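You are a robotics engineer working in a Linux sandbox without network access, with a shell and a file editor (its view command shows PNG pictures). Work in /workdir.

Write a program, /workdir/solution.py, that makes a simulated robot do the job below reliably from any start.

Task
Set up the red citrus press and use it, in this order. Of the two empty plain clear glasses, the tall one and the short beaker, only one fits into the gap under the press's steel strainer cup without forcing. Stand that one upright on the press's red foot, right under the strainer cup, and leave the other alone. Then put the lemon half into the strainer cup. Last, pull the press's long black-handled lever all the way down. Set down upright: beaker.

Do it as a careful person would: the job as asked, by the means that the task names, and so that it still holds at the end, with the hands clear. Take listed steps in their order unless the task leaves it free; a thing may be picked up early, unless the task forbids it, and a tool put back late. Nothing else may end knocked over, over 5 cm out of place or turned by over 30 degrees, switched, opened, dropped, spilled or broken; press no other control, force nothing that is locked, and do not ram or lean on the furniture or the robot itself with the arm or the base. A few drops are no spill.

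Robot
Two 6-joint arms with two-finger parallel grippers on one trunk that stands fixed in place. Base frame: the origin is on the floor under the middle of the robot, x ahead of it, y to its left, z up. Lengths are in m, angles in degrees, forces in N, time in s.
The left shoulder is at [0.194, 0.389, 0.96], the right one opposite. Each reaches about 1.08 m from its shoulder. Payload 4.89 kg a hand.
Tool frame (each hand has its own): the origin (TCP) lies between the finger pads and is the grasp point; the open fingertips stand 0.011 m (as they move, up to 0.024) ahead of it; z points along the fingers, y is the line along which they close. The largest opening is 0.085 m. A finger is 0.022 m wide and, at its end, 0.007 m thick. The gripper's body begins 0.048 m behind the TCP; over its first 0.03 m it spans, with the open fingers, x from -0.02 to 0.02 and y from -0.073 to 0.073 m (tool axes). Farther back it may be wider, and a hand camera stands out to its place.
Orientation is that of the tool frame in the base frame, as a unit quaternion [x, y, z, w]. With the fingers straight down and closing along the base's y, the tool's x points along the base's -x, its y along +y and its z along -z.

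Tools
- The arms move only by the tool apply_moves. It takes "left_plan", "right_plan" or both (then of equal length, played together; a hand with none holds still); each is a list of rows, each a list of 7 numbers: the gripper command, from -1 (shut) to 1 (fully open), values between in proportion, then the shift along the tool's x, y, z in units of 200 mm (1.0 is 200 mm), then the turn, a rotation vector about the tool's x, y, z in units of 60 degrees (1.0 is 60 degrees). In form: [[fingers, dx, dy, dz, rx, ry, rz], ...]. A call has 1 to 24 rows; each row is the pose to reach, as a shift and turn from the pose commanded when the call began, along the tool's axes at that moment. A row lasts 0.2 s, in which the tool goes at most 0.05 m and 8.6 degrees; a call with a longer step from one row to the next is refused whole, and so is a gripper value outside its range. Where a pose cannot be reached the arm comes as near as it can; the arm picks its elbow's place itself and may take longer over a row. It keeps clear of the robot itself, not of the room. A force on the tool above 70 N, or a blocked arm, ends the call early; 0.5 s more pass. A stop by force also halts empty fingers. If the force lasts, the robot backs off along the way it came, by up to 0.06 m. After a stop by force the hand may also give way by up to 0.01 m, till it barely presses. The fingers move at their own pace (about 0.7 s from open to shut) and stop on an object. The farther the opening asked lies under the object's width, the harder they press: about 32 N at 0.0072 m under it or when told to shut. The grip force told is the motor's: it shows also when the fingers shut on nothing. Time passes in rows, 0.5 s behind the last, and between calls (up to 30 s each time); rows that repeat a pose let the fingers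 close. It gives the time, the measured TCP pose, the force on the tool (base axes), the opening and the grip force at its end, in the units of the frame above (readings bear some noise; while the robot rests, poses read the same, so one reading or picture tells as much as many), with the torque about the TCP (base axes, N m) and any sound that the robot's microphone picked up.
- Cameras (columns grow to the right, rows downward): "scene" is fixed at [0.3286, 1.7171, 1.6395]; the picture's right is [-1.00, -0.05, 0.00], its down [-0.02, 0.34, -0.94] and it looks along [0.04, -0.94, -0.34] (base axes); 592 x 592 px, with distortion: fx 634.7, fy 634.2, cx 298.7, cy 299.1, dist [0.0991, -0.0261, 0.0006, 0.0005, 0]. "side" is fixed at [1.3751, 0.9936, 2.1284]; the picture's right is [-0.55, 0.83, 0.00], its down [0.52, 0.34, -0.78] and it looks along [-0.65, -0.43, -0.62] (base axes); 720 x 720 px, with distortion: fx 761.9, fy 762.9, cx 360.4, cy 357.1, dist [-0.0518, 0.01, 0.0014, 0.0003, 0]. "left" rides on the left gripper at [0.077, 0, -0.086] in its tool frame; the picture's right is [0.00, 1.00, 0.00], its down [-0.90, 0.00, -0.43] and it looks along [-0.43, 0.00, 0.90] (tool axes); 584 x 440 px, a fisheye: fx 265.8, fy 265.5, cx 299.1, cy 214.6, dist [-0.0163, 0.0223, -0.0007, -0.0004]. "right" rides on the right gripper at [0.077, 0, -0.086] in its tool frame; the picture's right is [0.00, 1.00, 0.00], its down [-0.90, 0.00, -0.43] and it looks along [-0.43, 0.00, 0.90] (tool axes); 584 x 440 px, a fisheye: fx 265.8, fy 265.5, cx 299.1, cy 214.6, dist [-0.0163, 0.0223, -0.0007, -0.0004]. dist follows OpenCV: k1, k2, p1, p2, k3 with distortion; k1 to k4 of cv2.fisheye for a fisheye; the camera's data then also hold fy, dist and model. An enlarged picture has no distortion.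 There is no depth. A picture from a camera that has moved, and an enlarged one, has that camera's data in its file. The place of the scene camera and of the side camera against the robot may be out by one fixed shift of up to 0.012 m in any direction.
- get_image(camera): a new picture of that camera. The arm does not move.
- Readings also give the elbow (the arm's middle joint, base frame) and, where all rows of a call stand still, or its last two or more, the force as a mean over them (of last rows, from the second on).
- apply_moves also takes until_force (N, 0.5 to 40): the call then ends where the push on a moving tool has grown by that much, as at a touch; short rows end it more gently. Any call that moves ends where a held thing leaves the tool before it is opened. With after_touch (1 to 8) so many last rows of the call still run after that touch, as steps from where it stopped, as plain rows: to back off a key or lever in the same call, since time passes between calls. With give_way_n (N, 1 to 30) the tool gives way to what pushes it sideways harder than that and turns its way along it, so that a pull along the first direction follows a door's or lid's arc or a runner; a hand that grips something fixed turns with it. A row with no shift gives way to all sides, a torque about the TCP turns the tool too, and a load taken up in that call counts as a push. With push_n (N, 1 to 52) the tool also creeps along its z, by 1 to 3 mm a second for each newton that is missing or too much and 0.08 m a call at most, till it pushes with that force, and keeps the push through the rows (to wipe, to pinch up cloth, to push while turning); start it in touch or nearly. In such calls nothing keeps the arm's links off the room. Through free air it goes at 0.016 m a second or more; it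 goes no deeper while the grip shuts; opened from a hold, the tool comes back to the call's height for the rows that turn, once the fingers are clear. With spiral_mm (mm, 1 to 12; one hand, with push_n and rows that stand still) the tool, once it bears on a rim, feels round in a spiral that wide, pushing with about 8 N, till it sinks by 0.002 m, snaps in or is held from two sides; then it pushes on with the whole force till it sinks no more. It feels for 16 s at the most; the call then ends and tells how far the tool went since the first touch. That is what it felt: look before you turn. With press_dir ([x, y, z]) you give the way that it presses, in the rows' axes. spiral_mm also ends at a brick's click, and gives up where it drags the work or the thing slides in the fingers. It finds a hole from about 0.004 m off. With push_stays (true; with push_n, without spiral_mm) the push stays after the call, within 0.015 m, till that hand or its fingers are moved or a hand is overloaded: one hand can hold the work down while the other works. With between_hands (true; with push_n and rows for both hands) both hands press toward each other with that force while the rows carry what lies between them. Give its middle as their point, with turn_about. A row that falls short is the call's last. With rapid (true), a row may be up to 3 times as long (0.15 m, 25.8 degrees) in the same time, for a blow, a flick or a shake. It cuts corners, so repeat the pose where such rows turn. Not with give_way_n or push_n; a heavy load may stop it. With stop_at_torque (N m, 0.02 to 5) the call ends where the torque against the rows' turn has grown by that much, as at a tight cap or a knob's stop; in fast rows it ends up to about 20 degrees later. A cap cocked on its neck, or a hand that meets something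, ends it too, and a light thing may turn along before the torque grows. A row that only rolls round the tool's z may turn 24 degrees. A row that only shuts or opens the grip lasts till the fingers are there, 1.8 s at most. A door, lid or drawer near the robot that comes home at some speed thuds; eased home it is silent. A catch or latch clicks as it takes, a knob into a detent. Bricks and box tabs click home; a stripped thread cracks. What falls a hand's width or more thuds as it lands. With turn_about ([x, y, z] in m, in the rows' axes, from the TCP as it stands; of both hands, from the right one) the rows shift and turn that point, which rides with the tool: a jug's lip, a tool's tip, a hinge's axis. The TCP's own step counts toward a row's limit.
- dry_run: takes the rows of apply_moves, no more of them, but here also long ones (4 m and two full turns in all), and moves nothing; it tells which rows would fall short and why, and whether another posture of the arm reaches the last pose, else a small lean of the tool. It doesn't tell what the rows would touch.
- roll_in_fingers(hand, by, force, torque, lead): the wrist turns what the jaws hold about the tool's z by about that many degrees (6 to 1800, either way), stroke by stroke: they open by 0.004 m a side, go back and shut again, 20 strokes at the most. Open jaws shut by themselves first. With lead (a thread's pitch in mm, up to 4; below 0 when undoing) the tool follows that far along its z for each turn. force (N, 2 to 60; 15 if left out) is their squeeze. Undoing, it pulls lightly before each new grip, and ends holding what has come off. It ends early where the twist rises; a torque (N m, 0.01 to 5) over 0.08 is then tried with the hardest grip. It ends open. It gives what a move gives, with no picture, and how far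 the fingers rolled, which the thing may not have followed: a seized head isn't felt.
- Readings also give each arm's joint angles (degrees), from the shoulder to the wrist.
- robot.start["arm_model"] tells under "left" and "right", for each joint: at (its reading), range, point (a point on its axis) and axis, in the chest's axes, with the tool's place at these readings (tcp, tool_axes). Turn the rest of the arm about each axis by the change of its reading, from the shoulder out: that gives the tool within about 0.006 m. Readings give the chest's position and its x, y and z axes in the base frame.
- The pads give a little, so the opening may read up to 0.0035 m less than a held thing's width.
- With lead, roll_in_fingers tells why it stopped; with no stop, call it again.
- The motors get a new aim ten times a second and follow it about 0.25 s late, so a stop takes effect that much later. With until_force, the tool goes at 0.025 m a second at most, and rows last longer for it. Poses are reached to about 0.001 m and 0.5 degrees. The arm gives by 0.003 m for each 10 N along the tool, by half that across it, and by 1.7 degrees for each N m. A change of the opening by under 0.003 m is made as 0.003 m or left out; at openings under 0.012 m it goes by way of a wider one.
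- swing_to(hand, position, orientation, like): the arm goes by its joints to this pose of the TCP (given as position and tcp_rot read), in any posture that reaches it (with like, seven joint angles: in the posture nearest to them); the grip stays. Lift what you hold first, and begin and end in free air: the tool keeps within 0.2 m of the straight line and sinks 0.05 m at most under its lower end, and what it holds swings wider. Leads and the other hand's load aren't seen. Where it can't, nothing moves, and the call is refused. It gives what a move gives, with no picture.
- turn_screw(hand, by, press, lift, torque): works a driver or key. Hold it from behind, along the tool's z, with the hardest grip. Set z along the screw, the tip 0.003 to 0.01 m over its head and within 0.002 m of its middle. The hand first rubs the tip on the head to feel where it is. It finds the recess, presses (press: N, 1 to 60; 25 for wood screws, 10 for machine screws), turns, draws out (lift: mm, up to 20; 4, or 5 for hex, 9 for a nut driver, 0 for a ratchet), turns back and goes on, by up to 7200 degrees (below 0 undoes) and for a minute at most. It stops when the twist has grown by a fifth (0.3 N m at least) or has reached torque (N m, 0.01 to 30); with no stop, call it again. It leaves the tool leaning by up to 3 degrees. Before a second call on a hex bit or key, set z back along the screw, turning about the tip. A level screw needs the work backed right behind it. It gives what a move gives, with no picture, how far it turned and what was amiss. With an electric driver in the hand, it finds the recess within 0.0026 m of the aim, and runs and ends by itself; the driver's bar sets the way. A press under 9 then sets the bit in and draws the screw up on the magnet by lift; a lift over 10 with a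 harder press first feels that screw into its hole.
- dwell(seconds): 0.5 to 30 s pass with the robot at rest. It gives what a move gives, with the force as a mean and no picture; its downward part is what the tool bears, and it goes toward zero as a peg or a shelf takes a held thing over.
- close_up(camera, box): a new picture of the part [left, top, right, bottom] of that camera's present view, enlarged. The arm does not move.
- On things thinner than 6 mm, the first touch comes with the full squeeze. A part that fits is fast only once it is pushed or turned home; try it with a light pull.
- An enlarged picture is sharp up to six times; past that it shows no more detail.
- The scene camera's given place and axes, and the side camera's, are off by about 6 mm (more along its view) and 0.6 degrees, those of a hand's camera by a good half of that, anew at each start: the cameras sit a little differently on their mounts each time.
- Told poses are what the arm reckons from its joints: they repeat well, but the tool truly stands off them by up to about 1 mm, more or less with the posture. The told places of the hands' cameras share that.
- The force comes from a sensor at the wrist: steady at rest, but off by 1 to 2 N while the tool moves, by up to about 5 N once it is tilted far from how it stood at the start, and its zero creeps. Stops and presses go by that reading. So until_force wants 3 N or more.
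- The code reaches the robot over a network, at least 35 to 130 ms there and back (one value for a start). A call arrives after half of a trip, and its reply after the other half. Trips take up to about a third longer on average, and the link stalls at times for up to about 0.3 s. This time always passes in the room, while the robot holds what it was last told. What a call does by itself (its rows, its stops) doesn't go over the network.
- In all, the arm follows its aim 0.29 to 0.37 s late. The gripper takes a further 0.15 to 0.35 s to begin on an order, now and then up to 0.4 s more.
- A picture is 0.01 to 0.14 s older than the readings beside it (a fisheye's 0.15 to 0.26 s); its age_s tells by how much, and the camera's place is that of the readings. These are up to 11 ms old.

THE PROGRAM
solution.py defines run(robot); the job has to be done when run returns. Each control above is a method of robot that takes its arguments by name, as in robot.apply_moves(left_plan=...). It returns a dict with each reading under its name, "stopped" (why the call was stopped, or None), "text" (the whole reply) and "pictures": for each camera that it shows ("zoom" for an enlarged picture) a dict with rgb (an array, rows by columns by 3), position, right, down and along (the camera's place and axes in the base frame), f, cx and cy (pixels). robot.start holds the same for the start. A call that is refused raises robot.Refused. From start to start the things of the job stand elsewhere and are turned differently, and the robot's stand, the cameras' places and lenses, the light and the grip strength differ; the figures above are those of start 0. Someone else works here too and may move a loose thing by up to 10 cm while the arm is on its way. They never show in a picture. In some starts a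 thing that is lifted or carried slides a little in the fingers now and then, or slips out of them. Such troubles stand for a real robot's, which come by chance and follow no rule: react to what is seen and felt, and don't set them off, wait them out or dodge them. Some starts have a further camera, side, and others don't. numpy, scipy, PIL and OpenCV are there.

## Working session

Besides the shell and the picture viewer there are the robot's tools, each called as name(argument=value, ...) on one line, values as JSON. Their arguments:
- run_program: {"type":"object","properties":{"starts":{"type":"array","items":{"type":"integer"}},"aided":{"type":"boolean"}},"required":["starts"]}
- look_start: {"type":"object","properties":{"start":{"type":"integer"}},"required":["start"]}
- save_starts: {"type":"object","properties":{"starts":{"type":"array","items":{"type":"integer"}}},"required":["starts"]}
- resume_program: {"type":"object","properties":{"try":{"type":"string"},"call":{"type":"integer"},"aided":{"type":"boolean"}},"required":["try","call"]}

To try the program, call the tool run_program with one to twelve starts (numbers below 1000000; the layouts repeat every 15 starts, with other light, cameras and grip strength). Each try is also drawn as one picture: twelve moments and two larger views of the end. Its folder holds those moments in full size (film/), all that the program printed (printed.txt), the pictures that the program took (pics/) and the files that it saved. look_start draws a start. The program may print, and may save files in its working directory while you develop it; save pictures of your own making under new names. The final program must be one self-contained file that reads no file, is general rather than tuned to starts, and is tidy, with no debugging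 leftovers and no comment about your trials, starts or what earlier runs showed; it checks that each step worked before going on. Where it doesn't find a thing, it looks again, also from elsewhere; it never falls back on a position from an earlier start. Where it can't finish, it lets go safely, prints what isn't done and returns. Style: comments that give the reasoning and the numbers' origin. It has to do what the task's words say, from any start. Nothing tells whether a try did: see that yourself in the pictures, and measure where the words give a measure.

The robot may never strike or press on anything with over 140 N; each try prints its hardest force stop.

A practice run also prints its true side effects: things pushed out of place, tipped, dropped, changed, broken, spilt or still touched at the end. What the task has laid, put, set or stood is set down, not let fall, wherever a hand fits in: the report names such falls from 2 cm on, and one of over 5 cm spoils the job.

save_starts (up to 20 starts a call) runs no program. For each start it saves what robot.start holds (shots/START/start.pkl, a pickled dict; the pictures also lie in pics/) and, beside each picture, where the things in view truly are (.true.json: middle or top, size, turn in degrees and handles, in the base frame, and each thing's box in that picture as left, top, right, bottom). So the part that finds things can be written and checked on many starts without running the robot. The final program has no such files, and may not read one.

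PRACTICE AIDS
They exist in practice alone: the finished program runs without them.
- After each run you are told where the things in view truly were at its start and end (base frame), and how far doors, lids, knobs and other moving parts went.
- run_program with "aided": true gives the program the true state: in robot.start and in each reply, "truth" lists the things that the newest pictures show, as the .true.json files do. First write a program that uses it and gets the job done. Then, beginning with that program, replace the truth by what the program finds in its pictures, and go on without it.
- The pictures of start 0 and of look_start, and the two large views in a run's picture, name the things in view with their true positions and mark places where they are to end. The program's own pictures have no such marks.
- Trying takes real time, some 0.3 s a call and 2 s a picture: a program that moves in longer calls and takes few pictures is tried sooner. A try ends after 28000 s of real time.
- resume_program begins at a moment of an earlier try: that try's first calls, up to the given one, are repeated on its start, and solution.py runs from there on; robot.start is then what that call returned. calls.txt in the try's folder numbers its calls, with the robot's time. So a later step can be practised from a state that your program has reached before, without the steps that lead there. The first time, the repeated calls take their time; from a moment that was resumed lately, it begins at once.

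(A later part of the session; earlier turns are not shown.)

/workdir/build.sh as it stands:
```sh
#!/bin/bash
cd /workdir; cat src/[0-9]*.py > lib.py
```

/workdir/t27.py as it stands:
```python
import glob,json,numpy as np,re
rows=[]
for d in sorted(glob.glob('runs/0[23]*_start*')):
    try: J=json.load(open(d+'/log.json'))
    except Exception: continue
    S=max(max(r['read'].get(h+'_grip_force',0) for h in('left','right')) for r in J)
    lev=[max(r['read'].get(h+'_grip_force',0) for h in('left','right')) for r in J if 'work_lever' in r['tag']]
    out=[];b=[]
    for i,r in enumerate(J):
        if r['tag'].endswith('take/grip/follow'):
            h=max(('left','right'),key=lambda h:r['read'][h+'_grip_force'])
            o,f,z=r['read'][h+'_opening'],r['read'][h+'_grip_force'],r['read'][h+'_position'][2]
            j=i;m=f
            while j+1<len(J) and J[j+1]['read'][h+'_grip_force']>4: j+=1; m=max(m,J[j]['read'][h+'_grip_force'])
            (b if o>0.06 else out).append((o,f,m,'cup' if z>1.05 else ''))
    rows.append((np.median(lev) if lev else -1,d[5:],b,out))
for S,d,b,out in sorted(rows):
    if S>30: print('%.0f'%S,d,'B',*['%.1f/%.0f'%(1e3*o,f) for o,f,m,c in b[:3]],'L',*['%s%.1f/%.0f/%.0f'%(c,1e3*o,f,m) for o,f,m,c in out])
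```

run_program(starts=[45005,45009,1507,3004,16502,21012,300,301], aided=true)

```text
start 45005: the program ran to its end; ended at 240 s after 174 calls; force stops 0; side effects: none; picture: runs/039_start45005/film.png
truly, at the start (base frame, m): juice beaker middle [0.852, 0.072, 0.943], turned 65.0 degrees; foot of the press top [0.7, -0.04, 0.912], turned 0.0 degrees; lemon half middle [0.786, 0.334, 0.94], turned -60.0 degrees; press's strainer top [0.7, -0.04, 1.075], turned 0.0 degrees; press lever middle [0.7, -0.151, 1.298], turned to 100.0 degrees (shut 100.0, open 0.0); syrup pump middle [0.865, -0.051, 1.094], slid to -0.0 (shut 0.0, open 0.013)
truly, at the end (base frame, m): juice beaker middle [0.701, -0.04, 0.955], turned 69.0 degrees; foot of the press top [0.7, -0.04, 0.912], turned 0.0 degrees; lemon half middle [0.701, -0.037, 1.092], turned -60.0 degrees; press's strainer top [0.7, -0.04, 1.075], turned 0.0 degrees; press lever middle [0.7, -0.151, 1.298], turned to 100.0 degrees (shut 100.0, open 0.0); syrup pump middle [0.865, -0.051, 1.094], slid to -0.0 (shut 0.0, open 0.013)
truly, parts that move: press lever turns from 100 (shut) to 0 (open) degrees: 100 at the start, -0 to 100 on the way, 100 at the end; syrup pump slides from 0 (shut) to 13 (open) mm: -0 at the start, -0 to -0 on the way, -0 at the end
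The beaker is not where it was seen.
Done: the beaker and the lemon half are in place, and the lever went all the way down.

start 45009: the program ran to its end; ended at 217 s after 171 calls; force stops 0; side effects: none; picture: runs/039_start45009/film.png
truly, at the start (base frame, m): juice beaker middle [0.809, 0.105, 0.943], turned -110.0 degrees; foot of the press top [0.7, -0.09, 0.912], turned 0.0 degrees; lemon half middle [1.031, 0.326, 0.94], turned -18.0 degrees; press's strainer top [0.7, -0.09, 1.075], turned 0.0 degrees; press lever middle [0.7, -0.201, 1.298], turned to 100.0 degrees (shut 100.0, open 0.0); syrup pump middle [0.865, -0.101, 1.094], slid to -0.0 (shut 0.0, open 0.013)
truly, at the end (base frame, m): juice beaker middle [0.699, -0.09, 0.955], turned -110.0 degrees; foot of the press top [0.7, -0.09, 0.912], turned 0.0 degrees; lemon half middle [0.697, -0.085, 1.092], turned -18.0 degrees; press's strainer top [0.7, -0.09, 1.075], turned 0.0 degrees; press lever middle [0.7, -0.201, 1.298], turned to 100.0 degrees (shut 100.0, open 0.0); syrup pump middle [0.865, -0.101, 1.094], slid to -0.0 (shut 0.0, open 0.013)
truly, parts that move: press lever turns from 100 (shut) to 0 (open) degrees: 100 at the start, -0 to 100 on the way, 100 at the end; syrup pump slides from 0 (shut) to 13 (open) mm: -0 at the start, -0 to -0 on the way, -0 at the end; top bar drawer unit drawer slides from 0 (shut) to 475 (open) mm: 0 at the start, 0 to 0 on the way, 0 at the end; second bar drawer unit drawer slides from 0 (shut) to 475 (open) mm: 0 at the start, 0 to 0 on the way, 0 at the end
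The beaker is not where it was seen.
Done: the beaker and the lemon half are in place, and the lever went all the way down.

start 1507: the program ran to its end; ended at 264 s after 181 calls; force stops 0; side effects: none; picture: runs/039_start1507/film.png
truly, at the start (base frame, m): juice beaker middle [0.363, 0.561, 0.943], turned 179.0 degrees; foot of the press top [0.523, 0.396, 0.912], turned 45.0 degrees; lemon half middle [0.286, 0.803, 0.94], turned 57.0 degrees; press's strainer top [0.523, 0.396, 1.075], turned 45.0 degrees; press lever middle [0.601, 0.318, 1.298], turned to 100.0 degrees (shut 100.0, open 0.0)
truly, at the end (base frame, m): juice beaker middle [0.523, 0.394, 0.955], turned 178.0 degrees; foot of the press top [0.523, 0.396, 0.912], turned 45.0 degrees; lemon half middle [0.523, 0.397, 1.093], turned 57.0 degrees; press's strainer top [0.523, 0.396, 1.075], turned 45.0 degrees; press lever middle [0.601, 0.318, 1.298], turned to 100.0 degrees (shut 100.0, open 0.0); syrup pump middle [0.648, 0.505, 1.094], slid to -0.0 (shut 0.0, open 0.013)
truly, parts that move: press lever turns from 100 (shut) to 0 (open) degrees: 100 at the start, -0 to 100 on the way, 100 at the end; syrup pump slides from 0 (shut) to 13 (open) mm: -0 at the start, -0 to -0 on the way, -0 at the end; second bar drawer unit drawer slides from 0 (shut) to 475 (open) mm: 0 at the start, 0 to 0 on the way, 0 at the end
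Done: the beaker and the lemon half are in place, and the lever went all the way down.

start 3004: the program ran to its end; ended at 214 s after 145 calls; force stops 0; side effects: none; picture: runs/039_start3004/film.png
truly, at the start (base frame, m): juice beaker middle [0.853, 0.213, 0.943], turned -144.0 degrees; foot of the press top [0.7, 0.01, 0.912], turned 0.0 degrees; lemon half middle [0.821, 0.374, 0.94], turned 14.0 degrees; press's strainer top [0.7, 0.01, 1.075], turned 0.0 degrees; press lever middle [0.7, -0.101, 1.298], turned to 100.0 degrees (shut 100.0, open 0.0)
truly, at the end (base frame, m): juice beaker middle [0.7, 0.009, 0.955], turned -144.0 degrees; foot of the press top [0.7, 0.01, 0.912], turned 0.0 degrees; lemon half middle [0.702, 0.012, 1.092], turned 14.0 degrees; press's strainer top [0.7, 0.01, 1.075], turned 0.0 degrees; press lever middle [0.7, -0.101, 1.298], turned to 100.0 degrees (shut 100.0, open 0.0); syrup pump middle [0.865, -0.001, 1.094], slid to -0.0 (shut 0.0, open 0.013)
truly, parts that move: press lever turns from 100 (shut) to 0 (open) degrees: 100 at the start, 0 to 100 on the way, 100 at the end; syrup pump slides from 0 (shut) to 13 (open) mm: -0 at the start, -0 to -0 on the way, -0 at the end
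Done: the beaker and the lemon half are in place, and the lever went all the way down.

start 16502: the program ran to its end; ended at 246 s after 181 calls; force stops 0; side effects: none; picture: runs/039_start16502/film.png
truly, at the start (base frame, m): juice beaker middle [0.829, 0.139, 0.943], turned 98.0 degrees; foot of the press top [0.65, 0.01, 0.912], turned 0.0 degrees; lemon half middle [0.75, 0.398, 0.94], turned -31.0 degrees; press's strainer top [0.65, 0.01, 1.075], turned 0.0 degrees; press lever middle [0.65, -0.101, 1.298], turned to 100.0 degrees (shut 100.0, open 0.0); wooden board middle [0.75, 0.398, 0.911], turned 3.0 degrees; syrup pump middle [0.815, -0.001, 1.094], slid to -0.0 (shut 0.0, open 0.013)
truly, at the end (base frame, m): juice beaker middle [0.65, 0.012, 0.955], turned 110.0 degrees; foot of the press top [0.65, 0.01, 0.912], turned 0.0 degrees; lemon half middle [0.65, 0.011, 1.092], turned -31.0 degrees; press's strainer top [0.65, 0.01, 1.075], turned 0.0 degrees; press lever middle [0.65, -0.101, 1.298], turned to 100.0 degrees (shut 100.0, open 0.0); syrup pump middle [0.815, -0.001, 1.094], slid to -0.0 (shut 0.0, open 0.013)
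truly, parts that move: press lever turns from 100 (shut) to 0 (open) degrees: 100 at the start, -0 to 100 on the way, 100 at the end; syrup pump slides from 0 (shut) to 13 (open) mm: -0 at the start, -0 to -0 on the way, -0 at the end
The beaker is not where it was seen.
The beaker met something on its way.
The beaker is not where it was seen.
Done: the beaker and the lemon half are in place, and the lever went all the way down.

start 21012: the program ran to its end; ended at 224 s after 170 calls; force stops 0; side effects: none; picture: runs/039_start21012/film.png
truly, at the start (base frame, m): juice beaker middle [0.699, 0.211, 0.943], turned 93.0 degrees; foot of the press top [0.7, -0.04, 0.912], turned 0.0 degrees; lemon half middle [0.752, 0.332, 0.94], turned 164.0 degrees; press's strainer top [0.7, -0.04, 1.075], turned 0.0 degrees; press lever middle [0.7, -0.151, 1.298], turned to 100.0 degrees (shut 100.0, open 0.0); wooden board middle [0.688, 0.385, 0.911], turned 3.0 degrees; syrup pump middle [0.865, -0.051, 1.094], slid to -0.0 (shut 0.0, open 0.013)
truly, at the end (base frame, m): juice beaker middle [0.702, -0.04, 0.955], turned 90.0 degrees; foot of the press top [0.7, -0.04, 0.912], turned 0.0 degrees; lemon half middle [0.701, -0.04, 1.092], turned 165.0 degrees; press's strainer top [0.7, -0.04, 1.075], turned 0.0 degrees; press lever middle [0.7, -0.151, 1.298], turned to 100.0 degrees (shut 100.0, open 0.0); syrup pump middle [0.865, -0.051, 1.094], slid to -0.0 (shut 0.0, open 0.013)
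truly, parts that move: press lever turns from 100 (shut) to 0 (open) degrees: 100 at the start, -0 to 100 on the way, 100 at the end; syrup pump slides from 0 (shut) to 13 (open) mm: -0 at the start, -0 to -0 on the way, -0 at the end
The beaker slid by 0.020 m in the fingers.
The lemon half is not where it was seen.
Done: the beaker and the lemon half are in place, and the lever went all the way down.

start 300: the program ran to its end; ended at 180 s after 121 calls; force stops 0; side effects: none; picture: runs/039_start300/film.png
truly, at the start (base frame, m): juice beaker middle [0.513, 0.641, 0.943], turned 67.0 degrees; foot of the press top [0.488, 0.502, 0.912], turned 45.0 degrees; lemon half middle [0.305, 0.84, 0.94], turned 22.0 degrees; press's strainer top [0.488, 0.502, 1.075], turned 45.0 degrees; press lever middle [0.566, 0.424, 1.298], turned to 100.0 degrees (shut 100.0, open 0.0)
truly, at the end (base frame, m): juice beaker middle [0.488, 0.503, 0.955], turned 67.0 degrees; foot of the press top [0.488, 0.502, 0.912], turned 45.0 degrees; lemon half middle [0.487, 0.504, 1.092], turned 22.0 degrees; press's strainer top [0.488, 0.502, 1.075], turned 45.0 degrees; press lever middle [0.566, 0.424, 1.298], turned to 100.0 degrees (shut 100.0, open 0.0)
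truly, parts that move: press lever turns from 100 (shut) to 0 (open) degrees: 100 at the start, -0 to 100 on the way, 100 at the end; syrup pump slides from 0 (shut) to 13 (open) mm: -0 at the start, -0 to -0 on the way, -0 at the end
Done: the beaker and the lemon half are in place, and the lever went all the way down.

start 301: the program ran to its end; ended at 217 s after 165 calls; force stops 0; side effects: none; picture: runs/039_start301/film.png
truly, at the start (base frame, m): juice beaker middle [0.662, 0.078, 0.943], turned 159.0 degrees; foot of the press top [0.7, -0.09, 0.912], turned 0.0 degrees; lemon half middle [0.893, 0.403, 0.94], turned 91.0 degrees; press's strainer top [0.7, -0.09, 1.075], turned 0.0 degrees; press lever middle [0.7, -0.201, 1.298], turned to 100.0 degrees (shut 100.0, open 0.0); syrup pump middle [0.865, -0.101, 1.094], slid to -0.0 (shut 0.0, open 0.013)
truly, at the end (base frame, m): juice beaker middle [0.698, -0.091, 0.955], turned 157.0 degrees; foot of the press top [0.7, -0.09, 0.912], turned 0.0 degrees; lemon half middle [0.7, -0.089, 1.092], turned 92.0 degrees; press's strainer top [0.7, -0.09, 1.075], turned 0.0 degrees; press lever middle [0.7, -0.201, 1.298], turned to 100.0 degrees (shut 100.0, open 0.0); syrup pump middle [0.865, -0.101, 1.094], slid to -0.0 (shut 0.0, open 0.013)
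truly, parts that move: press lever turns from 100 (shut) to 0 (open) degrees: 100 at the start, -0 to 100 on the way, 100 at the end; syrup pump slides from 0 (shut) to 13 (open) mm: -0 at the start, -0 to -0 on the way, -0 at the end; top bar drawer unit drawer slides from 0 (shut) to 475 (open) mm: 0 at the start, 0 to 0 on the way, 0 at the end; second bar drawer unit drawer slides from 0 (shut) to 475 (open) mm: 0 at the start, 0 to 0 on the way, 0 at the end
The beaker is not where it was seen.
Done: the beaker and the lemon half are in place, and the lever went all the way down.
```

```bash
cd /workdir; python3 rep.py 039; sed -i "s/runs\/0\[23\]\*_start\*/runs\/039_start*/; s/if S>30: print/print/" t27.py; python3 t27.py
```

```text
300(0) l.98 S[l3.3,b1.0,t0.8] b.65 b.46 | l.97 S[b1.2,l1.7,t1.9] l.93 l.83 | b.46 left(-15,60,1)True off 1/2 S23 F50 min-0.0
301(1) l.98 S[l3.1,b3.5,tFalse] b?.17 | l.99 S[l1.5,b1.3,t7.5] b.75 b.54 | l.99 S[b1.5,l2.2,t4.7] l.95 l.91 | b.53 right(0,0,1)True off 2/1 S21 F40 min-0.0
1507(7) l.98 S[l0.5,b1.9,t3.3] b.70 | l.98 S[l0.7,b1.4,t0.6] b.66 INJ [-0.006  0.01   0.   ] b.59 | b.75 b.58 | l.98 S[b1.5,l1.2,t3.3] l.97 l.83 | b.59 right(0,0,1)True off 2/1 S32 F34 min-0.0
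3004(4) l.98 S[l4.9,b3.5,tFalse] b.69 INJ [-0.022 -0.003  0.   ] b.65 | b.60 b.63 | l.98 S[b1.7,l4.5,t4.4] l.98 l.88 | b.64 left(0,-20,1)True off 1/3 S39 F38 min0.0
16502(2) l.99 S[l1.2,b1.8,tFalse] b?.20 | l.98 S[l0.9,b1.9,t3.0] b.65 INJ SLIP LOST BEAKER BAN b.57 | b.61 b.59 | l.99 S[b0.7,l1.2,t3.0] l.96 l.95 | b.56 left(-15,0,1)True off 2/1 S42 F46 min-0.0
21012(12) l.99 S[l3.4,b1.8,t0.9] b.60 INJ SLIP LOST BEAKER | b.55 b.56 | l.99 S[b2.3,l2.7,t2.4] l?.14 | l.98 S[b2.3,l2.8,t0.9] l.98 l.95 | b.54 right(0,-20,1)True off 2/1 S35 F35 min-0.0
45005(5) l.98 S[l1.6,b0.8,tFalse] b?.22 | l.98 S[l1.9,b0.7,t2.2] b.63 b.58 | l.98 S[b1.8,l1.6,t1.7] l.96 INJ 20 25 l.97 | l.91 | b.56 right(0,-20,1)True off 1/3 S43 F38 min-0.0
45009(9) l.99 S[l1.5,b1.8,tFalse] b?.13 | l.99 S[l3.2,b1.1,t3.3] b.62 b.60 | l.98 S[b0.6,l2.9,t4.8] l.90 INJ 20 333 l.98 | l.93 | b.62 right(0,0,1)True off 1/6 S40 F36 min-0.0
21 039_start301 B 64.4/20 L 52.4/20/20
23 039_start300 B 64.4/23 L 52.4/22/22
32 039_start1507 B 65.1/32 63.6/32 64.9/32 L 50.4/28/28
35 039_start21012 B 64.8/35 63.5/35 L 52.1/22/22
39 039_start3004 B 63.6/38 64.0/39 L 52.8/23/23
40 039_start45009 B 64.8/39 L 52.9/23/24 cup52.6/24/24
42 039_start16502 B 64.4/42 65.1/42 L 52.5/25/25
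43 039_start45005 B 64.0/43 L 52.8/25/30 cup50.8/14/18
```

```bash
cd /workdir; cat src/10_kin.py src/40_vision.py
```

```text
# ---------------------------------------------------------------------------------------------------
# Geometry
# ---------------------------------------------------------------------------------------------------

def unit(v):
    v = np.asarray(v, float)
    return v / np.linalg.norm(v, axis=-1, keepdims=True)


def dot(a, b):
    return np.sum(a * b, axis=-1)


def apply(rot, v):
    return np.einsum("...ij,...j->...i", rot, v)


def turn(axis, radians):
    """The rotation matrix (or a stack of them) about a unit axis."""
    return Rotation.from_rotvec(np.asarray(axis) * np.asarray(radians)[..., None]).as_matrix()


def angle_about(axis, a, b):
    """The angle, in radians, that turns a into b about the axis."""
    return np.arctan2(dot(axis, np.cross(a, b)), dot(a, b) - dot(a, axis) * dot(b, axis))


def angle_between(rot_a, rot_b):
    return np.degrees(Rotation.from_matrix(rot_a.T @ rot_b).magnitude())


def level(heading):
    """The level unit vector with this heading."""
    return np.array([np.cos(np.radians(heading)), np.sin(np.radians(heading)), 0.0])


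def tool_rot(heading, dip):
    """Tool axes with the fingers pointing down by dip, closing level, and the camera on the lower side."""
    y = level(heading + 90)
    z = np.cos(np.radians(dip)) * level(heading) - np.sin(np.radians(dip)) * UP
    return np.stack([np.cross(y, z), y, z], 1)


def moved(pose, shift):
    return pose[0] + shift, pose[1]


def subdivide(poses, step, degrees):
    """Positions and tool axes along straight lines between the poses, the first one included."""
    pos, rot = [poses[0][0]], [poses[0][1]]
    for (p0, r0), (p1, r1) in zip(poses, poses[1:]):
        count = int(np.ceil(max(np.linalg.norm(p1 - p0) / step, angle_between(r0, r1) / degrees, 1)))
        part = np.arange(1, count + 1)[:, None] / count
        pos.extend(p0 + part * (p1 - p0))
        rot.extend(r0 @ Rotation.from_rotvec(part * Rotation.from_matrix(r0.T @ r1).as_rotvec()).as_matrix())
    return np.array(pos), np.array(rot)


def grid(middle, half, step):
    """A level array of points round a middle; rows run along x, columns along y."""
    x, y = (np.arange(-round(h / step), round(h / step) + 1) * step for h in np.broadcast_to(half, 2))
    return np.asarray(middle, float) + np.stack(np.broadcast_arrays(x[:, None], y[None], 0.0), -1)


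def corners(middle, half, height):
    return middle + np.array(list(itertools.product((-half, half), (-half, half), (0, height))))


class Frame:
    """The axes of a thing that stands level, with their origin on the floor."""

    def __init__(self, x, y, yaw):
        self.yaw, self.origin, self.rot = yaw, np.array([x, y, 0.0]), turn(UP, yaw)

    def to_base(self, p):
        return self.origin + np.asarray(p) @ self.rot.T

    def from_base(self, p):
        return (np.asarray(p) - self.origin) @ self.rot

    def holds(self, shape):
        """A shape that is given in this frame, as one in the base frame."""
        return lambda p: shape(self.from_base(p))


# A shape is a function that tells how far points lie outside it (below zero: inside).

def box(low, high):
    middle, half = (np.array(low) + high) / 2, (np.array(high) - low) / 2

    def distance(p):
        d = np.abs(p - middle) - half
        return np.linalg.norm(np.maximum(d, 0), axis=-1) + np.minimum(d.max(-1), 0)
    return distance


def post(x, y, radius, low, high):
    def distance(p):
        a = np.hypot(p[..., 0] - x, p[..., 1] - y) - radius
        b = np.abs(p[..., 2] - (low + high) / 2) - (high - low) / 2
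        return np.hypot(np.maximum(a, 0), np.maximum(b, 0)) + np.minimum(np.maximum(a, b), 0)
    return distance


def rod(a, b, radius):
    a, b = np.array(a, float), np.array(b, float)

    def distance(p):
        along = np.clip(dot(p - a, b - a) / dot(b - a, b - a), 0, 1)
        return np.linalg.norm(p - a - along[..., None] * (b - a), axis=-1) - radius
    return distance


def union(shapes):
    return lambda p: np.minimum.reduce([shape(p) for shape in shapes])


# ---------------------------------------------------------------------------------------------------
# Finding things in pictures
# ---------------------------------------------------------------------------------------------------
# There is no depth, but every thing has a known size and stands on a known level. So each finder takes
# an array of places where the thing might stand and scores how well the picture agrees with each.

class View:
    """One picture with the geometry of its camera.

    mount is how the camera truly sits against its told place: a shift and a rotation vector in its own axes.
    """

    def __init__(self, name, picture, mount):
        self.name, self.picture, self.mount = name, picture, mount
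        self.rgb = np.asarray(picture["rgb"], np.float32)

    def camera(self, mount=None):
        """The camera's position and its axes (right, down, along) as columns."""
        mount = self.mount if mount is None else mount
        position = np.array(self.picture["position"], float)
        axes = np.array([self.picture[key] for key in ("right", "down", "along")], float).T
        return position + axes @ mount[:3], axes @ Rotation.from_rotvec(mount[3:]).as_matrix()

    def project(self, points, mount=None):
        """Pixels by OpenCV's lens models; points too far off the axis for them land far outside the picture."""
        position, axes = self.camera(mount)
        x, y, z = np.moveaxis((np.asarray(points, float) - position) @ axes, -1, 0)
        r, k = np.hypot(x, y) + 1e-12, self.picture.get("dist")
        if self.picture.get("model") == "fisheye":
            off_axis = np.arctan2(r, z)
            scale = off_axis * np.polyval([*k[::-1], 1], off_axis ** 2) / r
            a, b, valid = x * scale, y * scale, off_axis < 1.1
        else:
            a, b, valid = x / np.maximum(z, 1e-6), y / np.maximum(z, 1e-6), r < (3 * z if k is None else z)
            if k is not None:
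                r2 = a * a + b * b
                scale = np.polyval([k[4], k[1], k[0], 1], r2)
                a, b = (a * scale + 2 * k[2] * a * b + k[3] * (r2 + 2 * a * a),
                        b * scale + 2 * k[3] * a * b + k[2] * (r2 + 2 * b * b))
        f = self.picture["f"]
        pixels = np.stack([self.picture["cx"] + f * a, self.picture["cy"] + self.picture.get("fy", f) * b], -1)
        return np.where(valid[..., None], pixels, -1e4)

    def sample(self, image, points):
        """Values of an image at a 2-D array of points; NaN outside the picture."""
        pixels = self.project(points).astype(np.float32)
        return cv2.remap(image, pixels, None, cv2.INTER_LINEAR, borderValue=[np.nan] * 4)

    def scale(self, point):
        """Pixels per metre at a point."""
        across = unit(np.cross(point - self.camera()[0], UP) + 1e-9) * 0.001
        return np.linalg.norm(self.project(point + across) - self.project(point)) / 0.001


def peak(scores):
    return np.unravel_index(np.argmax(scores), scores.shape)


def mean_seen(maps):
    """The mean over those of several maps that hold a value, else 0."""
    return np.nansum(maps, 0) / np.maximum(np.isfinite(maps).sum(0), 1)


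def contrast(image, inside, around):
    """At every place, the mean over a shape less the mean over its surround."""
    kernel = inside / inside.sum() - around / around.sum()
    return cv2.filter2D(image.astype(np.float32), -1, kernel.astype(np.float32), borderType=cv2.BORDER_REPLICATE)


def match_rectangle(image, step, low, high, yaws, bonus=0.0):
    """Score, index and yaw of the best place for a rectangle that is brighter than the 0.025 m round it."""
    patch = grid([0, 0, 0], np.hypot(*np.maximum(np.abs(low), np.abs(high))) + 0.03, step)
    shape, matches = box((*low, -1), (*high, 1)), []
    for yaw in yaws:
        outside = shape(patch @ turn(UP, yaw))
        scores = bonus + contrast(image, outside < 0, (outside > 0) & (outside < 0.025))
        matches.append((scores.max(), peak(scores), yaw))
    return max(matches)


def redness(view):
    """0 to 1, as a share of the brightness. Unequal green and blue count against it, to rule out wood and syrup."""
    r, g, b = np.moveaxis(cv2.GaussianBlur(view.rgb, (0, 0), 0.8), -1, 0)
    return np.clip(((r - np.maximum(g, b) - 0.7 * np.abs(g - b)) / (r + 15) - 0.15) / 0.22, 0, 1)


def match_press(views, near=None):
    """The press's frame to about 0.01 m, and a score: up to 1 for a red foot, plus 0.5 for a red column on it."""
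    if near is None:  # anywhere within the arms' reach
        step, yaws = 0.008, np.radians(np.arange(0, 360, 5))
        places = grid([0.7, 0, 0], (0.6, 1.1), step)
    else:
        step, yaws = 0.003, near.yaw + np.radians(np.arange(-40, 41, 2))
        places = grid(near.to_base(PIVOT * FLAT), 0.3, step)
    red = [redness(view) for view in views]

    def red_at(z):
        return mean_seen([view.sample(image, places + z * UP) for view, image in zip(views, red)])

    column = np.mean([red_at(z) for z in np.arange(FOOT_Z + 0.028, PIVOT[2] - 0.005, 0.03)], 0)
    low, high = FOOT_LOW - PIVOT[:2], FOOT_HIGH - PIVOT[:2]  # the foot, as it lies round the column
    score, index, yaw = match_rectangle(red_at(FOOT_Z), step, low, high, yaws, column / 2)
    x, y, _ = places[index] - turn(UP, yaw) @ PIVOT
    return Frame(x, y, yaw), score


def match_grid(view, press, radius=0.037, reach=0.028):
    """The middle of the strainer's grid, and the correlation with its white rings, which lie 0.007 m apart.

    Rings and spokes share the pattern, so a grid in plain sight gives about 0.5.
    """
    step = 0.0005
    places = press.to_base(grid([0, 0, GRID_Z], radius + reach, step))
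    patch = np.nan_to_num(view.sample(view.rgb.mean(2), places), nan=128)
    r = np.linalg.norm(grid([0, 0, 0], radius, step), axis=-1)
    rings = np.cos(2 * np.pi * (r - 0.004) / 0.007) * ((r > 0.009) & (r < radius))
    match = cv2.matchTemplate(patch, rings.astype(np.float32), cv2.TM_CCOEFF_NORMED)
    return places[tuple(np.array(peak(match)) + len(rings) // 2)], match.max()


def match_screw(view, press, screw):
    """A screw head near its expected place, as a 0.009 m spot unlike the paint round it, and a score up to 1."""
    step = 0.0005
    places = press.to_base(grid(screw, 0.02, step))
    patch = view.sample(view.rgb, places)
    if np.isnan(patch).any():
        return None, 0
    r = np.linalg.norm(grid([0, 0, 0], 0.009, step), axis=-1)
    unlike = np.linalg.norm(patch - cv2.medianBlur(patch.astype(np.uint8), 41), axis=-1)
    scores = contrast(np.minimum(unlike / 60, 1), r < 0.0045, (r > 0.0055) & (r < 0.009))
    return places[peak(scores)], scores.max()


def press_marks(view, press):
    """(view, point on the press, where it was found) for the grid and for each screw in plain sight.

    Under a third of the full score a match is chance.
    """
    marks = []
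    found, score = match_grid(view, press)
    if score > 0.15:
        marks.append((view, GRID_Z * UP, found))
        press = Frame(*found[:2], press.yaw)
    eye = press.from_base(view.camera()[0])
    screens = union([FIXTURES[part] for part in ("column", "bracket", "strainer", "syrup")])
    for screw in SCREWS:
        if screens(screw + np.arange(0.02, 0.3, 0.004)[:, None] * unit(eye - screw)).min() > 0.015:
            found, score = match_screw(view, press, screw)
            if score > 0.3:
                marks.append((view, screw, found))
    return marks


def fit_press(marks, press):
    """The press's frame and the camera's mount that best explain the marks, and by how far each is missed."""
    noise = 0.0007  # about one step of the searches
    pixels = [view.project(found) for view, _, found in marks]
    scales = [view.scale(found) for view, _, found in marks]

    def misfit(x):
        frame = Frame(*x[:3])
        misses = [(view.project(frame.to_base(point), x[3:]) - pixel) / scale / noise
                  for (view, point, _), pixel, scale in zip(marks, pixels, scales)]
        # A hand camera is said to sit off by about 0.003 m and 0.3 degrees.
        return np.concatenate([*misses, x[3:6] / 0.003, x[6:] / np.radians(0.3)])

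    fit = least_squares(misfit, [*press.origin[:2], press.yaw, *np.zeros(6)], loss="soft_l1", x_scale=0.01)
    return Frame(*fit.x[:3]), fit.x[3:], np.linalg.norm(fit.fun[:-6].reshape(-1, 2), axis=1) * noise


def match_board(view, places, step):
    """The pale cutting board's frame, and a score up to 1; the counter sets the brightness to compare with."""
    bright = np.nan_to_num(view.sample(view.rgb[..., :2].mean(2), places + BOARD_Z * UP))
    counter, top = np.percentile(bright[bright > 0], [50, 97])
    pale = np.clip((bright - counter) / (top - counter + 1), 0, 1)
    score, index, yaw = match_rectangle(pale, step, -BOARD_SIZE / 2, BOARD_SIZE / 2, np.radians(np.arange(0, 180, 3)))
    return Frame(*places[index][:2], yaw), score


def thin_lines(view, sigma):
    """For each of 12 directions, how clearly a thin line runs through each pixel, from 0 to 1.

    A line curves the brightness across itself but not along, and unlike an edge has no slope at its middle.
    On the logarithm, faint lines count alike in light and shade; 1.5 % of the brightness gives a half.
    """
    image = cv2.GaussianBlur(np.log(view.rgb.mean(2) + 20), (0, 0), sigma)
    x, y = (cv2.Sobel(image, -1, *order) * sigma / 8 for order in ((1, 0), (0, 1)))
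    xx, xy, yy = (cv2.Sobel(image, -1, *order) * sigma ** 2 / 4 for order in ((2, 0), (1, 1), (0, 2)))
    maps = []
    for angle in np.arange(12) * np.pi / 12:
        c, s = float(np.cos(angle)), float(np.sin(angle))
        across, along = xx * s * s - 2 * xy * c * s + yy * c * c, xx * c * c + 2 * xy * c * s + yy * s * s
        line = np.maximum(np.abs(across) - np.abs(along) - 1.5 * np.abs(y * c - x * s), 0)
        maps.append(cv2.GaussianBlur(cv2.dilate(line / (line + 0.015), np.ones((3, 3))), (0, 0), sigma / 2))
    return np.array(maps)


def rim_scores(view, name, places):
    """How much of a glass's rim, the one part of it that always shows, is seen for each place, up to 1."""
    middles = places + HEIGHT[name] * UP
    # The wall is 0.002 m thick: that sets the ring's radius and the blur that brings it out best.
    ring = [view.project(middles + (RADIUS[name] - 0.001) * level(angle)) for angle in range(0, 360, 9)]
    lines = thin_lines(view, max(0.0007 * view.scale(middles.mean((0, 1))), 0.8))
    lines = np.pad(lines, ((0, 0), (1, 1), (1, 1)))  # what lies outside the picture scores nothing
    total = 0
    for k, here in enumerate(ring):
        tangent = ring[k - 1] - ring[(k + 1) % len(ring)]
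        direction = np.round(np.arctan2(tangent[..., 1], tangent[..., 0]) * 12 / np.pi).astype(int) % 12
        column, row = np.moveaxis(np.clip(np.round(here + 1), 0, np.array(lines.shape[:0:-1]) - 1).astype(int), -1, 0)
        # Lines that cross the ring count against it, so that grain and print cancel out.
        total = total + lines[direction, row, column] - lines[direction - 6, row, column]
    return total / len(ring)


def lemon_scores(view, places):
    """On how much of its outline a lemon half at each place is yellower inside than outside, up to 1.

    Only the outline counts, since glare may bleach the middle and the board is yellowish itself.
    """
    r, g, b = np.moveaxis(cv2.GaussianBlur(view.rgb, (0, 0), 1.0), -1, 0)
    yellow = (2 * np.minimum(r, g) - r - b) / (r + 15)
    skin = np.array([RADIUS[LEMON] * np.cos(rise) * level(heading) + LEMON_DOME * np.sin(rise) * UP
                     for rise in np.radians(range(0, 90, 10)) for heading in range(0, 360, 10)])
    hull = cv2.convexHull(view.project(places.mean((0, 1)) + skin).astype(np.float32), returnPoints=False)
    outline = skin[hull[:, 0]]
    middle, total = outline.mean(0), 0
    for point in outline:
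        # 0.002 m to either side of it; a step of 0.15 in yellowness is a clear one.
        inside, outside = (view.sample(yellow, places + middle + k * (point - middle)) for k in (0.93, 1.08))
        total = total + np.nan_to_num(np.tanh((inside - outside) / 0.15))
    return total / len(outline)


def possible(view, press, name, places):
    """Where a thing could stand and be seen: in the cup, or on the counter and not in or behind a fixture."""
    places, eye = press.from_base(places), press.from_base(view.camera()[0])
    if places[..., 2].min() > SPOUT_Z:
        return np.hypot(places[..., 0], places[..., 1]) < CUP_RADIUS
    solid = union([shape for part, shape in FIXTURES.items() if part not in ("counter", "foot")])
    top = places + HEIGHT[name] * UP
    roomy = np.minimum(solid(places + 0.01 * UP), solid(top - 0.01 * UP)) > 0.015
    unhidden = np.minimum.reduce([solid(top + far * unit(eye - top)) for far in np.arange(0.02, 0.2, 0.02)]) > 0
    return roomy & unhidden & (FIXTURES["counter"](places - 0.1 * UP) < 0)
```

run_program(starts=[28500,28502,28504,28507,28509,28511,28513,28514], aided=true)

```text
start 28500: the program ran to its end; ended at 221 s after 153 calls; force stops 0; side effects: none; picture: runs/040_start28500/film.png
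truly, at the start (base frame, m): juice beaker middle [0.513, 0.641, 0.943], turned 67.0 degrees; foot of the press top [0.488, 0.502, 0.912], turned 45.0 degrees; lemon half middle [0.305, 0.84, 0.94], turned 22.0 degrees; press's strainer top [0.488, 0.502, 1.075], turned 45.0 degrees; press lever middle [0.566, 0.424, 1.298], turned to 100.0 degrees (shut 100.0, open 0.0)
truly, at the end (base frame, m): juice beaker middle [0.487, 0.502, 0.955], turned 67.0 degrees; foot of the press top [0.488, 0.502, 0.912], turned 45.0 degrees; lemon half middle [0.488, 0.503, 1.092], turned 28.0 degrees; press's strainer top [0.488, 0.502, 1.075], turned 45.0 degrees; press lever middle [0.566, 0.424, 1.298], turned to 100.0 degrees (shut 100.0, open 0.0)
truly, parts that move: press lever turns from 100 (shut) to 0 (open) degrees: 100 at the start, -0 to 100 on the way, 100 at the end; syrup pump slides from 0 (shut) to 13 (open) mm: -0 at the start, -0 to -0 on the way, -0 at the end; second bar drawer unit drawer slides from 0 (shut) to 475 (open) mm: 0 at the start, 0 to 0 on the way, 0 at the end
The fingers missed the lemon half.
Done: the beaker and the lemon half are in place, and the lever went all the way down.

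start 28502: the program ran to its end; ended at 212 s after 158 calls; force stops 0; side effects: none; picture: runs/040_start28502/film.png
truly, at the start (base frame, m): juice beaker middle [0.829, 0.139, 0.943], turned 98.0 degrees; foot of the press top [0.65, 0.01, 0.912], turned 0.0 degrees; lemon half middle [0.75, 0.398, 0.94], turned -31.0 degrees; press's strainer top [0.65, 0.01, 1.075], turned 0.0 degrees; press lever middle [0.65, -0.101, 1.298], turned to 100.0 degrees (shut 100.0, open 0.0); wooden board middle [0.75, 0.398, 0.911], turned 3.0 degrees; syrup pump middle [0.815, -0.001, 1.094], slid to -0.0 (shut 0.0, open 0.013)
truly, at the end (base frame, m): juice beaker middle [0.65, 0.01, 0.955], turned 99.0 degrees; foot of the press top [0.65, 0.01, 0.912], turned 0.0 degrees; lemon half middle [0.65, 0.01, 1.092], turned -33.0 degrees; press's strainer top [0.65, 0.01, 1.075], turned 0.0 degrees; press lever middle [0.65, -0.101, 1.298], turned to 100.0 degrees (shut 100.0, open 0.0); syrup pump middle [0.815, -0.001, 1.094], slid to -0.0 (shut 0.0, open 0.013)
truly, parts that move: press lever turns from 100 (shut) to 0 (open) degrees: 100 at the start, -0 to 100 on the way, 100 at the end; syrup pump slides from 0 (shut) to 13 (open) mm: -0 at the start, -0 to -0 on the way, -0 at the end
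The fingers missed the lemon half.
Done: the beaker and the lemon half are in place, and the lever went all the way down.

start 28504: the program ran to its end; ended at 211 s after 157 calls; force stops 0; side effects: none; picture: runs/040_start28504/film.png
truly, at the start (base frame, m): juice beaker middle [0.853, 0.213, 0.943], turned -144.0 degrees; foot of the press top [0.7, 0.01, 0.912], turned 0.0 degrees; lemon half middle [0.821, 0.374, 0.94], turned 14.0 degrees; press's strainer top [0.7, 0.01, 1.075], turned 0.0 degrees; press lever middle [0.7, -0.101, 1.298], turned to 100.0 degrees (shut 100.0, open 0.0)
truly, at the end (base frame, m): juice beaker middle [0.701, 0.011, 0.955], turned -145.0 degrees; foot of the press top [0.7, 0.01, 0.912], turned 0.0 degrees; lemon half middle [0.701, 0.012, 1.092], turned 16.0 degrees; press's strainer top [0.7, 0.01, 1.075], turned 0.0 degrees; press lever middle [0.7, -0.101, 1.298], turned to 100.0 degrees (shut 100.0, open 0.0); syrup pump middle [0.865, -0.001, 1.094], slid to -0.0 (shut 0.0, open 0.013)
truly, parts that move: press lever turns from 100 (shut) to 0 (open) degrees: 100 at the start, 0 to 100 on the way, 100 at the end; syrup pump slides from 0 (shut) to 13 (open) mm: -0 at the start, -0 to -0 on the way, -0 at the end
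The fingers missed the lemon half.
Done: the beaker and the lemon half are in place, and the lever went all the way down.

start 28507: the program ran to its end; ended at 255 s after 194 calls; force stops 0; side effects: none; picture: runs/040_start28507/film.png
truly, at the start (base frame, m): juice beaker middle [0.363, 0.561, 0.943], turned 179.0 degrees; foot of the press top [0.523, 0.396, 0.912], turned 45.0 degrees; lemon half middle [0.286, 0.803, 0.94], turned 57.0 degrees; press's strainer top [0.523, 0.396, 1.075], turned 45.0 degrees; press lever middle [0.601, 0.318, 1.298], turned to 100.0 degrees (shut 100.0, open 0.0)
truly, at the end (base frame, m): juice beaker middle [0.523, 0.395, 0.955], turned 179.0 degrees; foot of the press top [0.523, 0.396, 0.912], turned 45.0 degrees; lemon half middle [0.524, 0.398, 1.092], turned 56.0 degrees; press's strainer top [0.523, 0.396, 1.075], turned 45.0 degrees; press lever middle [0.601, 0.318, 1.298], turned to 100.0 degrees (shut 100.0, open 0.0); syrup pump middle [0.648, 0.505, 1.094], slid to -0.0 (shut 0.0, open 0.013)
truly, parts that move: press lever turns from 100 (shut) to 0 (open) degrees: 100 at the start, -0 to 100 on the way, 100 at the end; syrup pump slides from 0 (shut) to 13 (open) mm: -0 at the start, -0 to -0 on the way, -0 at the end; top bar drawer unit drawer slides from 0 (shut) to 475 (open) mm: 0 at the start, 0 to 0 on the way, 0 at the end; second bar drawer unit drawer slides from 0 (shut) to 475 (open) mm: 0 at the start, 0 to 0 on the way, 0 at the end
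The fingers missed the lemon half.
Done: the beaker and the lemon half are in place, and the lever went all the way down.

start 28509: the program ran to its end; ended at 235 s after 185 calls; force stops 0; side effects: none; picture: runs/040_start28509/film.png
truly, at the start (base frame, m): juice beaker middle [0.809, 0.105, 0.943], turned -110.0 degrees; foot of the press top [0.7, -0.09, 0.912], turned 0.0 degrees; lemon half middle [1.031, 0.326, 0.94], turned -18.0 degrees; press's strainer top [0.7, -0.09, 1.075], turned 0.0 degrees; press lever middle [0.7, -0.201, 1.298], turned to 100.0 degrees (shut 100.0, open 0.0); syrup pump middle [0.865, -0.101, 1.094], slid to -0.0 (shut 0.0, open 0.013)
truly, at the end (base frame, m): juice beaker middle [0.7, -0.088, 0.955], turned -107.0 degrees; foot of the press top [0.7, -0.09, 0.912], turned 0.0 degrees; lemon half middle [0.695, -0.085, 1.092], turned -17.0 degrees; press's strainer top [0.7, -0.09, 1.075], turned 0.0 degrees; press lever middle [0.7, -0.201, 1.298], turned to 100.0 degrees (shut 100.0, open 0.0); syrup pump middle [0.865, -0.101, 1.094], slid to -0.0 (shut 0.0, open 0.013)
truly, parts that move: press lever turns from 100 (shut) to 0 (open) degrees: 100 at the start, -0 to 100 on the way, 100 at the end; syrup pump slides from 0 (shut) to 13 (open) mm: -0 at the start, -0 to -0 on the way, -0 at the end; top bar drawer unit drawer slides from 0 (shut) to 475 (open) mm: 0 at the start, 0 to 0 on the way, 0 at the end; second bar drawer unit drawer slides from 0 (shut) to 475 (open) mm: 0 at the start, 0 to 0 on the way, 0 at the end
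The beaker is not where it was seen.
The fingers missed the lemon half.
Done: the beaker and the lemon half are in place, and the lever went all the way down.

start 28511: the program ran to its end; ended at 254 s after 187 calls; force stops 0; side effects: none; picture: runs/040_start28511/film.png
truly, at the start (base frame, m): juice beaker middle [0.866, 0.16, 0.943], turned -160.0 degrees; foot of the press top [0.65, -0.04, 0.912], turned 0.0 degrees; lemon half middle [0.835, 0.367, 0.94], turned 166.0 degrees; press's strainer top [0.65, -0.04, 1.075], turned 0.0 degrees; press lever middle [0.65, -0.151, 1.298], turned to 100.0 degrees (shut 100.0, open 0.0); wooden board middle [0.75, 0.343, 0.911], turned 3.0 degrees; syrup pump middle [0.815, -0.051, 1.094], slid to -0.0 (shut 0.0, open 0.013)
truly, at the end (base frame, m): juice beaker middle [0.651, -0.041, 0.955], turned -159.0 degrees; foot of the press top [0.65, -0.04, 0.912], turned 0.0 degrees; lemon half middle [0.651, -0.04, 1.093], turned 166.0 degrees; press's strainer top [0.65, -0.04, 1.075], turned 0.0 degrees; press lever middle [0.65, -0.151, 1.298], turned to 100.0 degrees (shut 100.0, open 0.0); syrup pump middle [0.815, -0.051, 1.094], slid to -0.0 (shut 0.0, open 0.013)
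truly, parts that move: press lever turns from 100 (shut) to 0 (open) degrees: 100 at the start, -0 to 100 on the way, 100 at the end; syrup pump slides from 0 (shut) to 13 (open) mm: -0 at the start, -0 to -0 on the way, -0 at the end; top bar drawer unit drawer slides from 0 (shut) to 475 (open) mm: 0 at the start, 0 to 0 on the way, 0 at the end; second bar drawer unit drawer slides from 0 (shut) to 475 (open) mm: 0 at the start, 0 to 0 on the way, 0 at the end
The beaker is not where it was seen.
The fingers missed the lemon half.
Done: the beaker and the lemon half are in place, and the lever went all the way down.

start 28513: the program ran to its end; ended at 203 s after 157 calls; force stops 0; side effects: none; picture: runs/040_start28513/film.png
truly, at the start (base frame, m): juice beaker middle [0.684, 0.145, 0.943], turned -104.0 degrees; foot of the press top [0.7, -0.04, 0.912], turned 0.0 degrees; lemon half middle [0.764, 0.32, 0.94], turned 42.0 degrees; press's strainer top [0.7, -0.04, 1.075], turned 0.0 degrees; press lever middle [0.7, -0.151, 1.298], turned to 100.0 degrees (shut 100.0, open 0.0); wooden board middle [0.8, 0.329, 0.911], turned 3.0 degrees; syrup pump middle [0.865, -0.051, 1.094], slid to -0.0 (shut 0.0, open 0.013)
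truly, at the end (base frame, m): juice beaker middle [0.699, -0.04, 0.955], turned -104.0 degrees; foot of the press top [0.7, -0.04, 0.912], turned 0.0 degrees; lemon half middle [0.701, -0.04, 1.093], turned 42.0 degrees; press's strainer top [0.7, -0.04, 1.075], turned 0.0 degrees; press lever middle [0.7, -0.151, 1.298], turned to 100.0 degrees (shut 100.0, open 0.0); syrup pump middle [0.865, -0.051, 1.094], slid to -0.0 (shut 0.0, open 0.013)
truly, parts that move: press lever turns from 100 (shut) to 0 (open) degrees: 100 at the start, -0 to 100 on the way, 100 at the end; syrup pump slides from 0 (shut) to 13 (open) mm: -0 at the start, -0 to -0 on the way, -0 at the end
The fingers missed the lemon half.
Done: the beaker and the lemon half are in place, and the lever went all the way down.

start 28514: the program ran to its end; ended at 291 s after 222 calls; force stops 0; side effects: none; picture: runs/040_start28514/film.png
truly, at the start (base frame, m): juice beaker middle [0.926, 0.075, 0.943], turned 139.0 degrees; foot of the press top [0.7, -0.09, 0.912], turned 0.0 degrees; lemon half middle [0.784, 0.232, 0.94], turned -53.0 degrees; press's strainer top [0.7, -0.09, 1.075], turned 0.0 degrees; press lever middle [0.7, -0.201, 1.298], turned to 100.0 degrees (shut 100.0, open 0.0); syrup pump middle [0.865, -0.101, 1.094], slid to -0.0 (shut 0.0, open 0.013); wooden board middle [0.8, 0.249, 0.911], turned 3.0 degrees
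truly, at the end (base frame, m): juice beaker middle [0.7, -0.09, 0.955], turned 139.0 degrees; foot of the press top [0.7, -0.09, 0.912], turned 0.0 degrees; lemon half middle [0.7, -0.089, 1.092], turned -47.0 degrees; press's strainer top [0.7, -0.09, 1.075], turned 0.0 degrees; press lever middle [0.7, -0.201, 1.298], turned to 100.0 degrees (shut 100.0, open 0.0); syrup pump middle [0.865, -0.101, 1.094], slid to -0.0 (shut 0.0, open 0.013)
truly, parts that move: press lever turns from 100 (shut) to 0 (open) degrees: 100 at the start, -0 to 100 on the way, 100 at the end; syrup pump slides from 0 (shut) to 13 (open) mm: -0 at the start, -0 to -0 on the way, -0 at the end
The beaker is not where it was seen.
Done: the beaker and the lemon half are in place, and the lever went all the way down.
```

```bash
cd /workdir; ./build.sh; cp lib.py solution.py; awk 'length>120' solution.py | wc -l; python3 -m pyflakes solution.py 2>&1 | head; python3 -c "import solution; print('ok')"; grep -n -i -E "start [0-9]|trial|run [0-9]|debug|truth|open\(|TODO" solution.py; wc solution.py; md5sum solution.py
```

```text
0
python3.13: No module named pyflakes
ok
 1370  9658 72988 solution.py
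db80c51d79550ddc656c34a4c0bd6a95  solution.py
```

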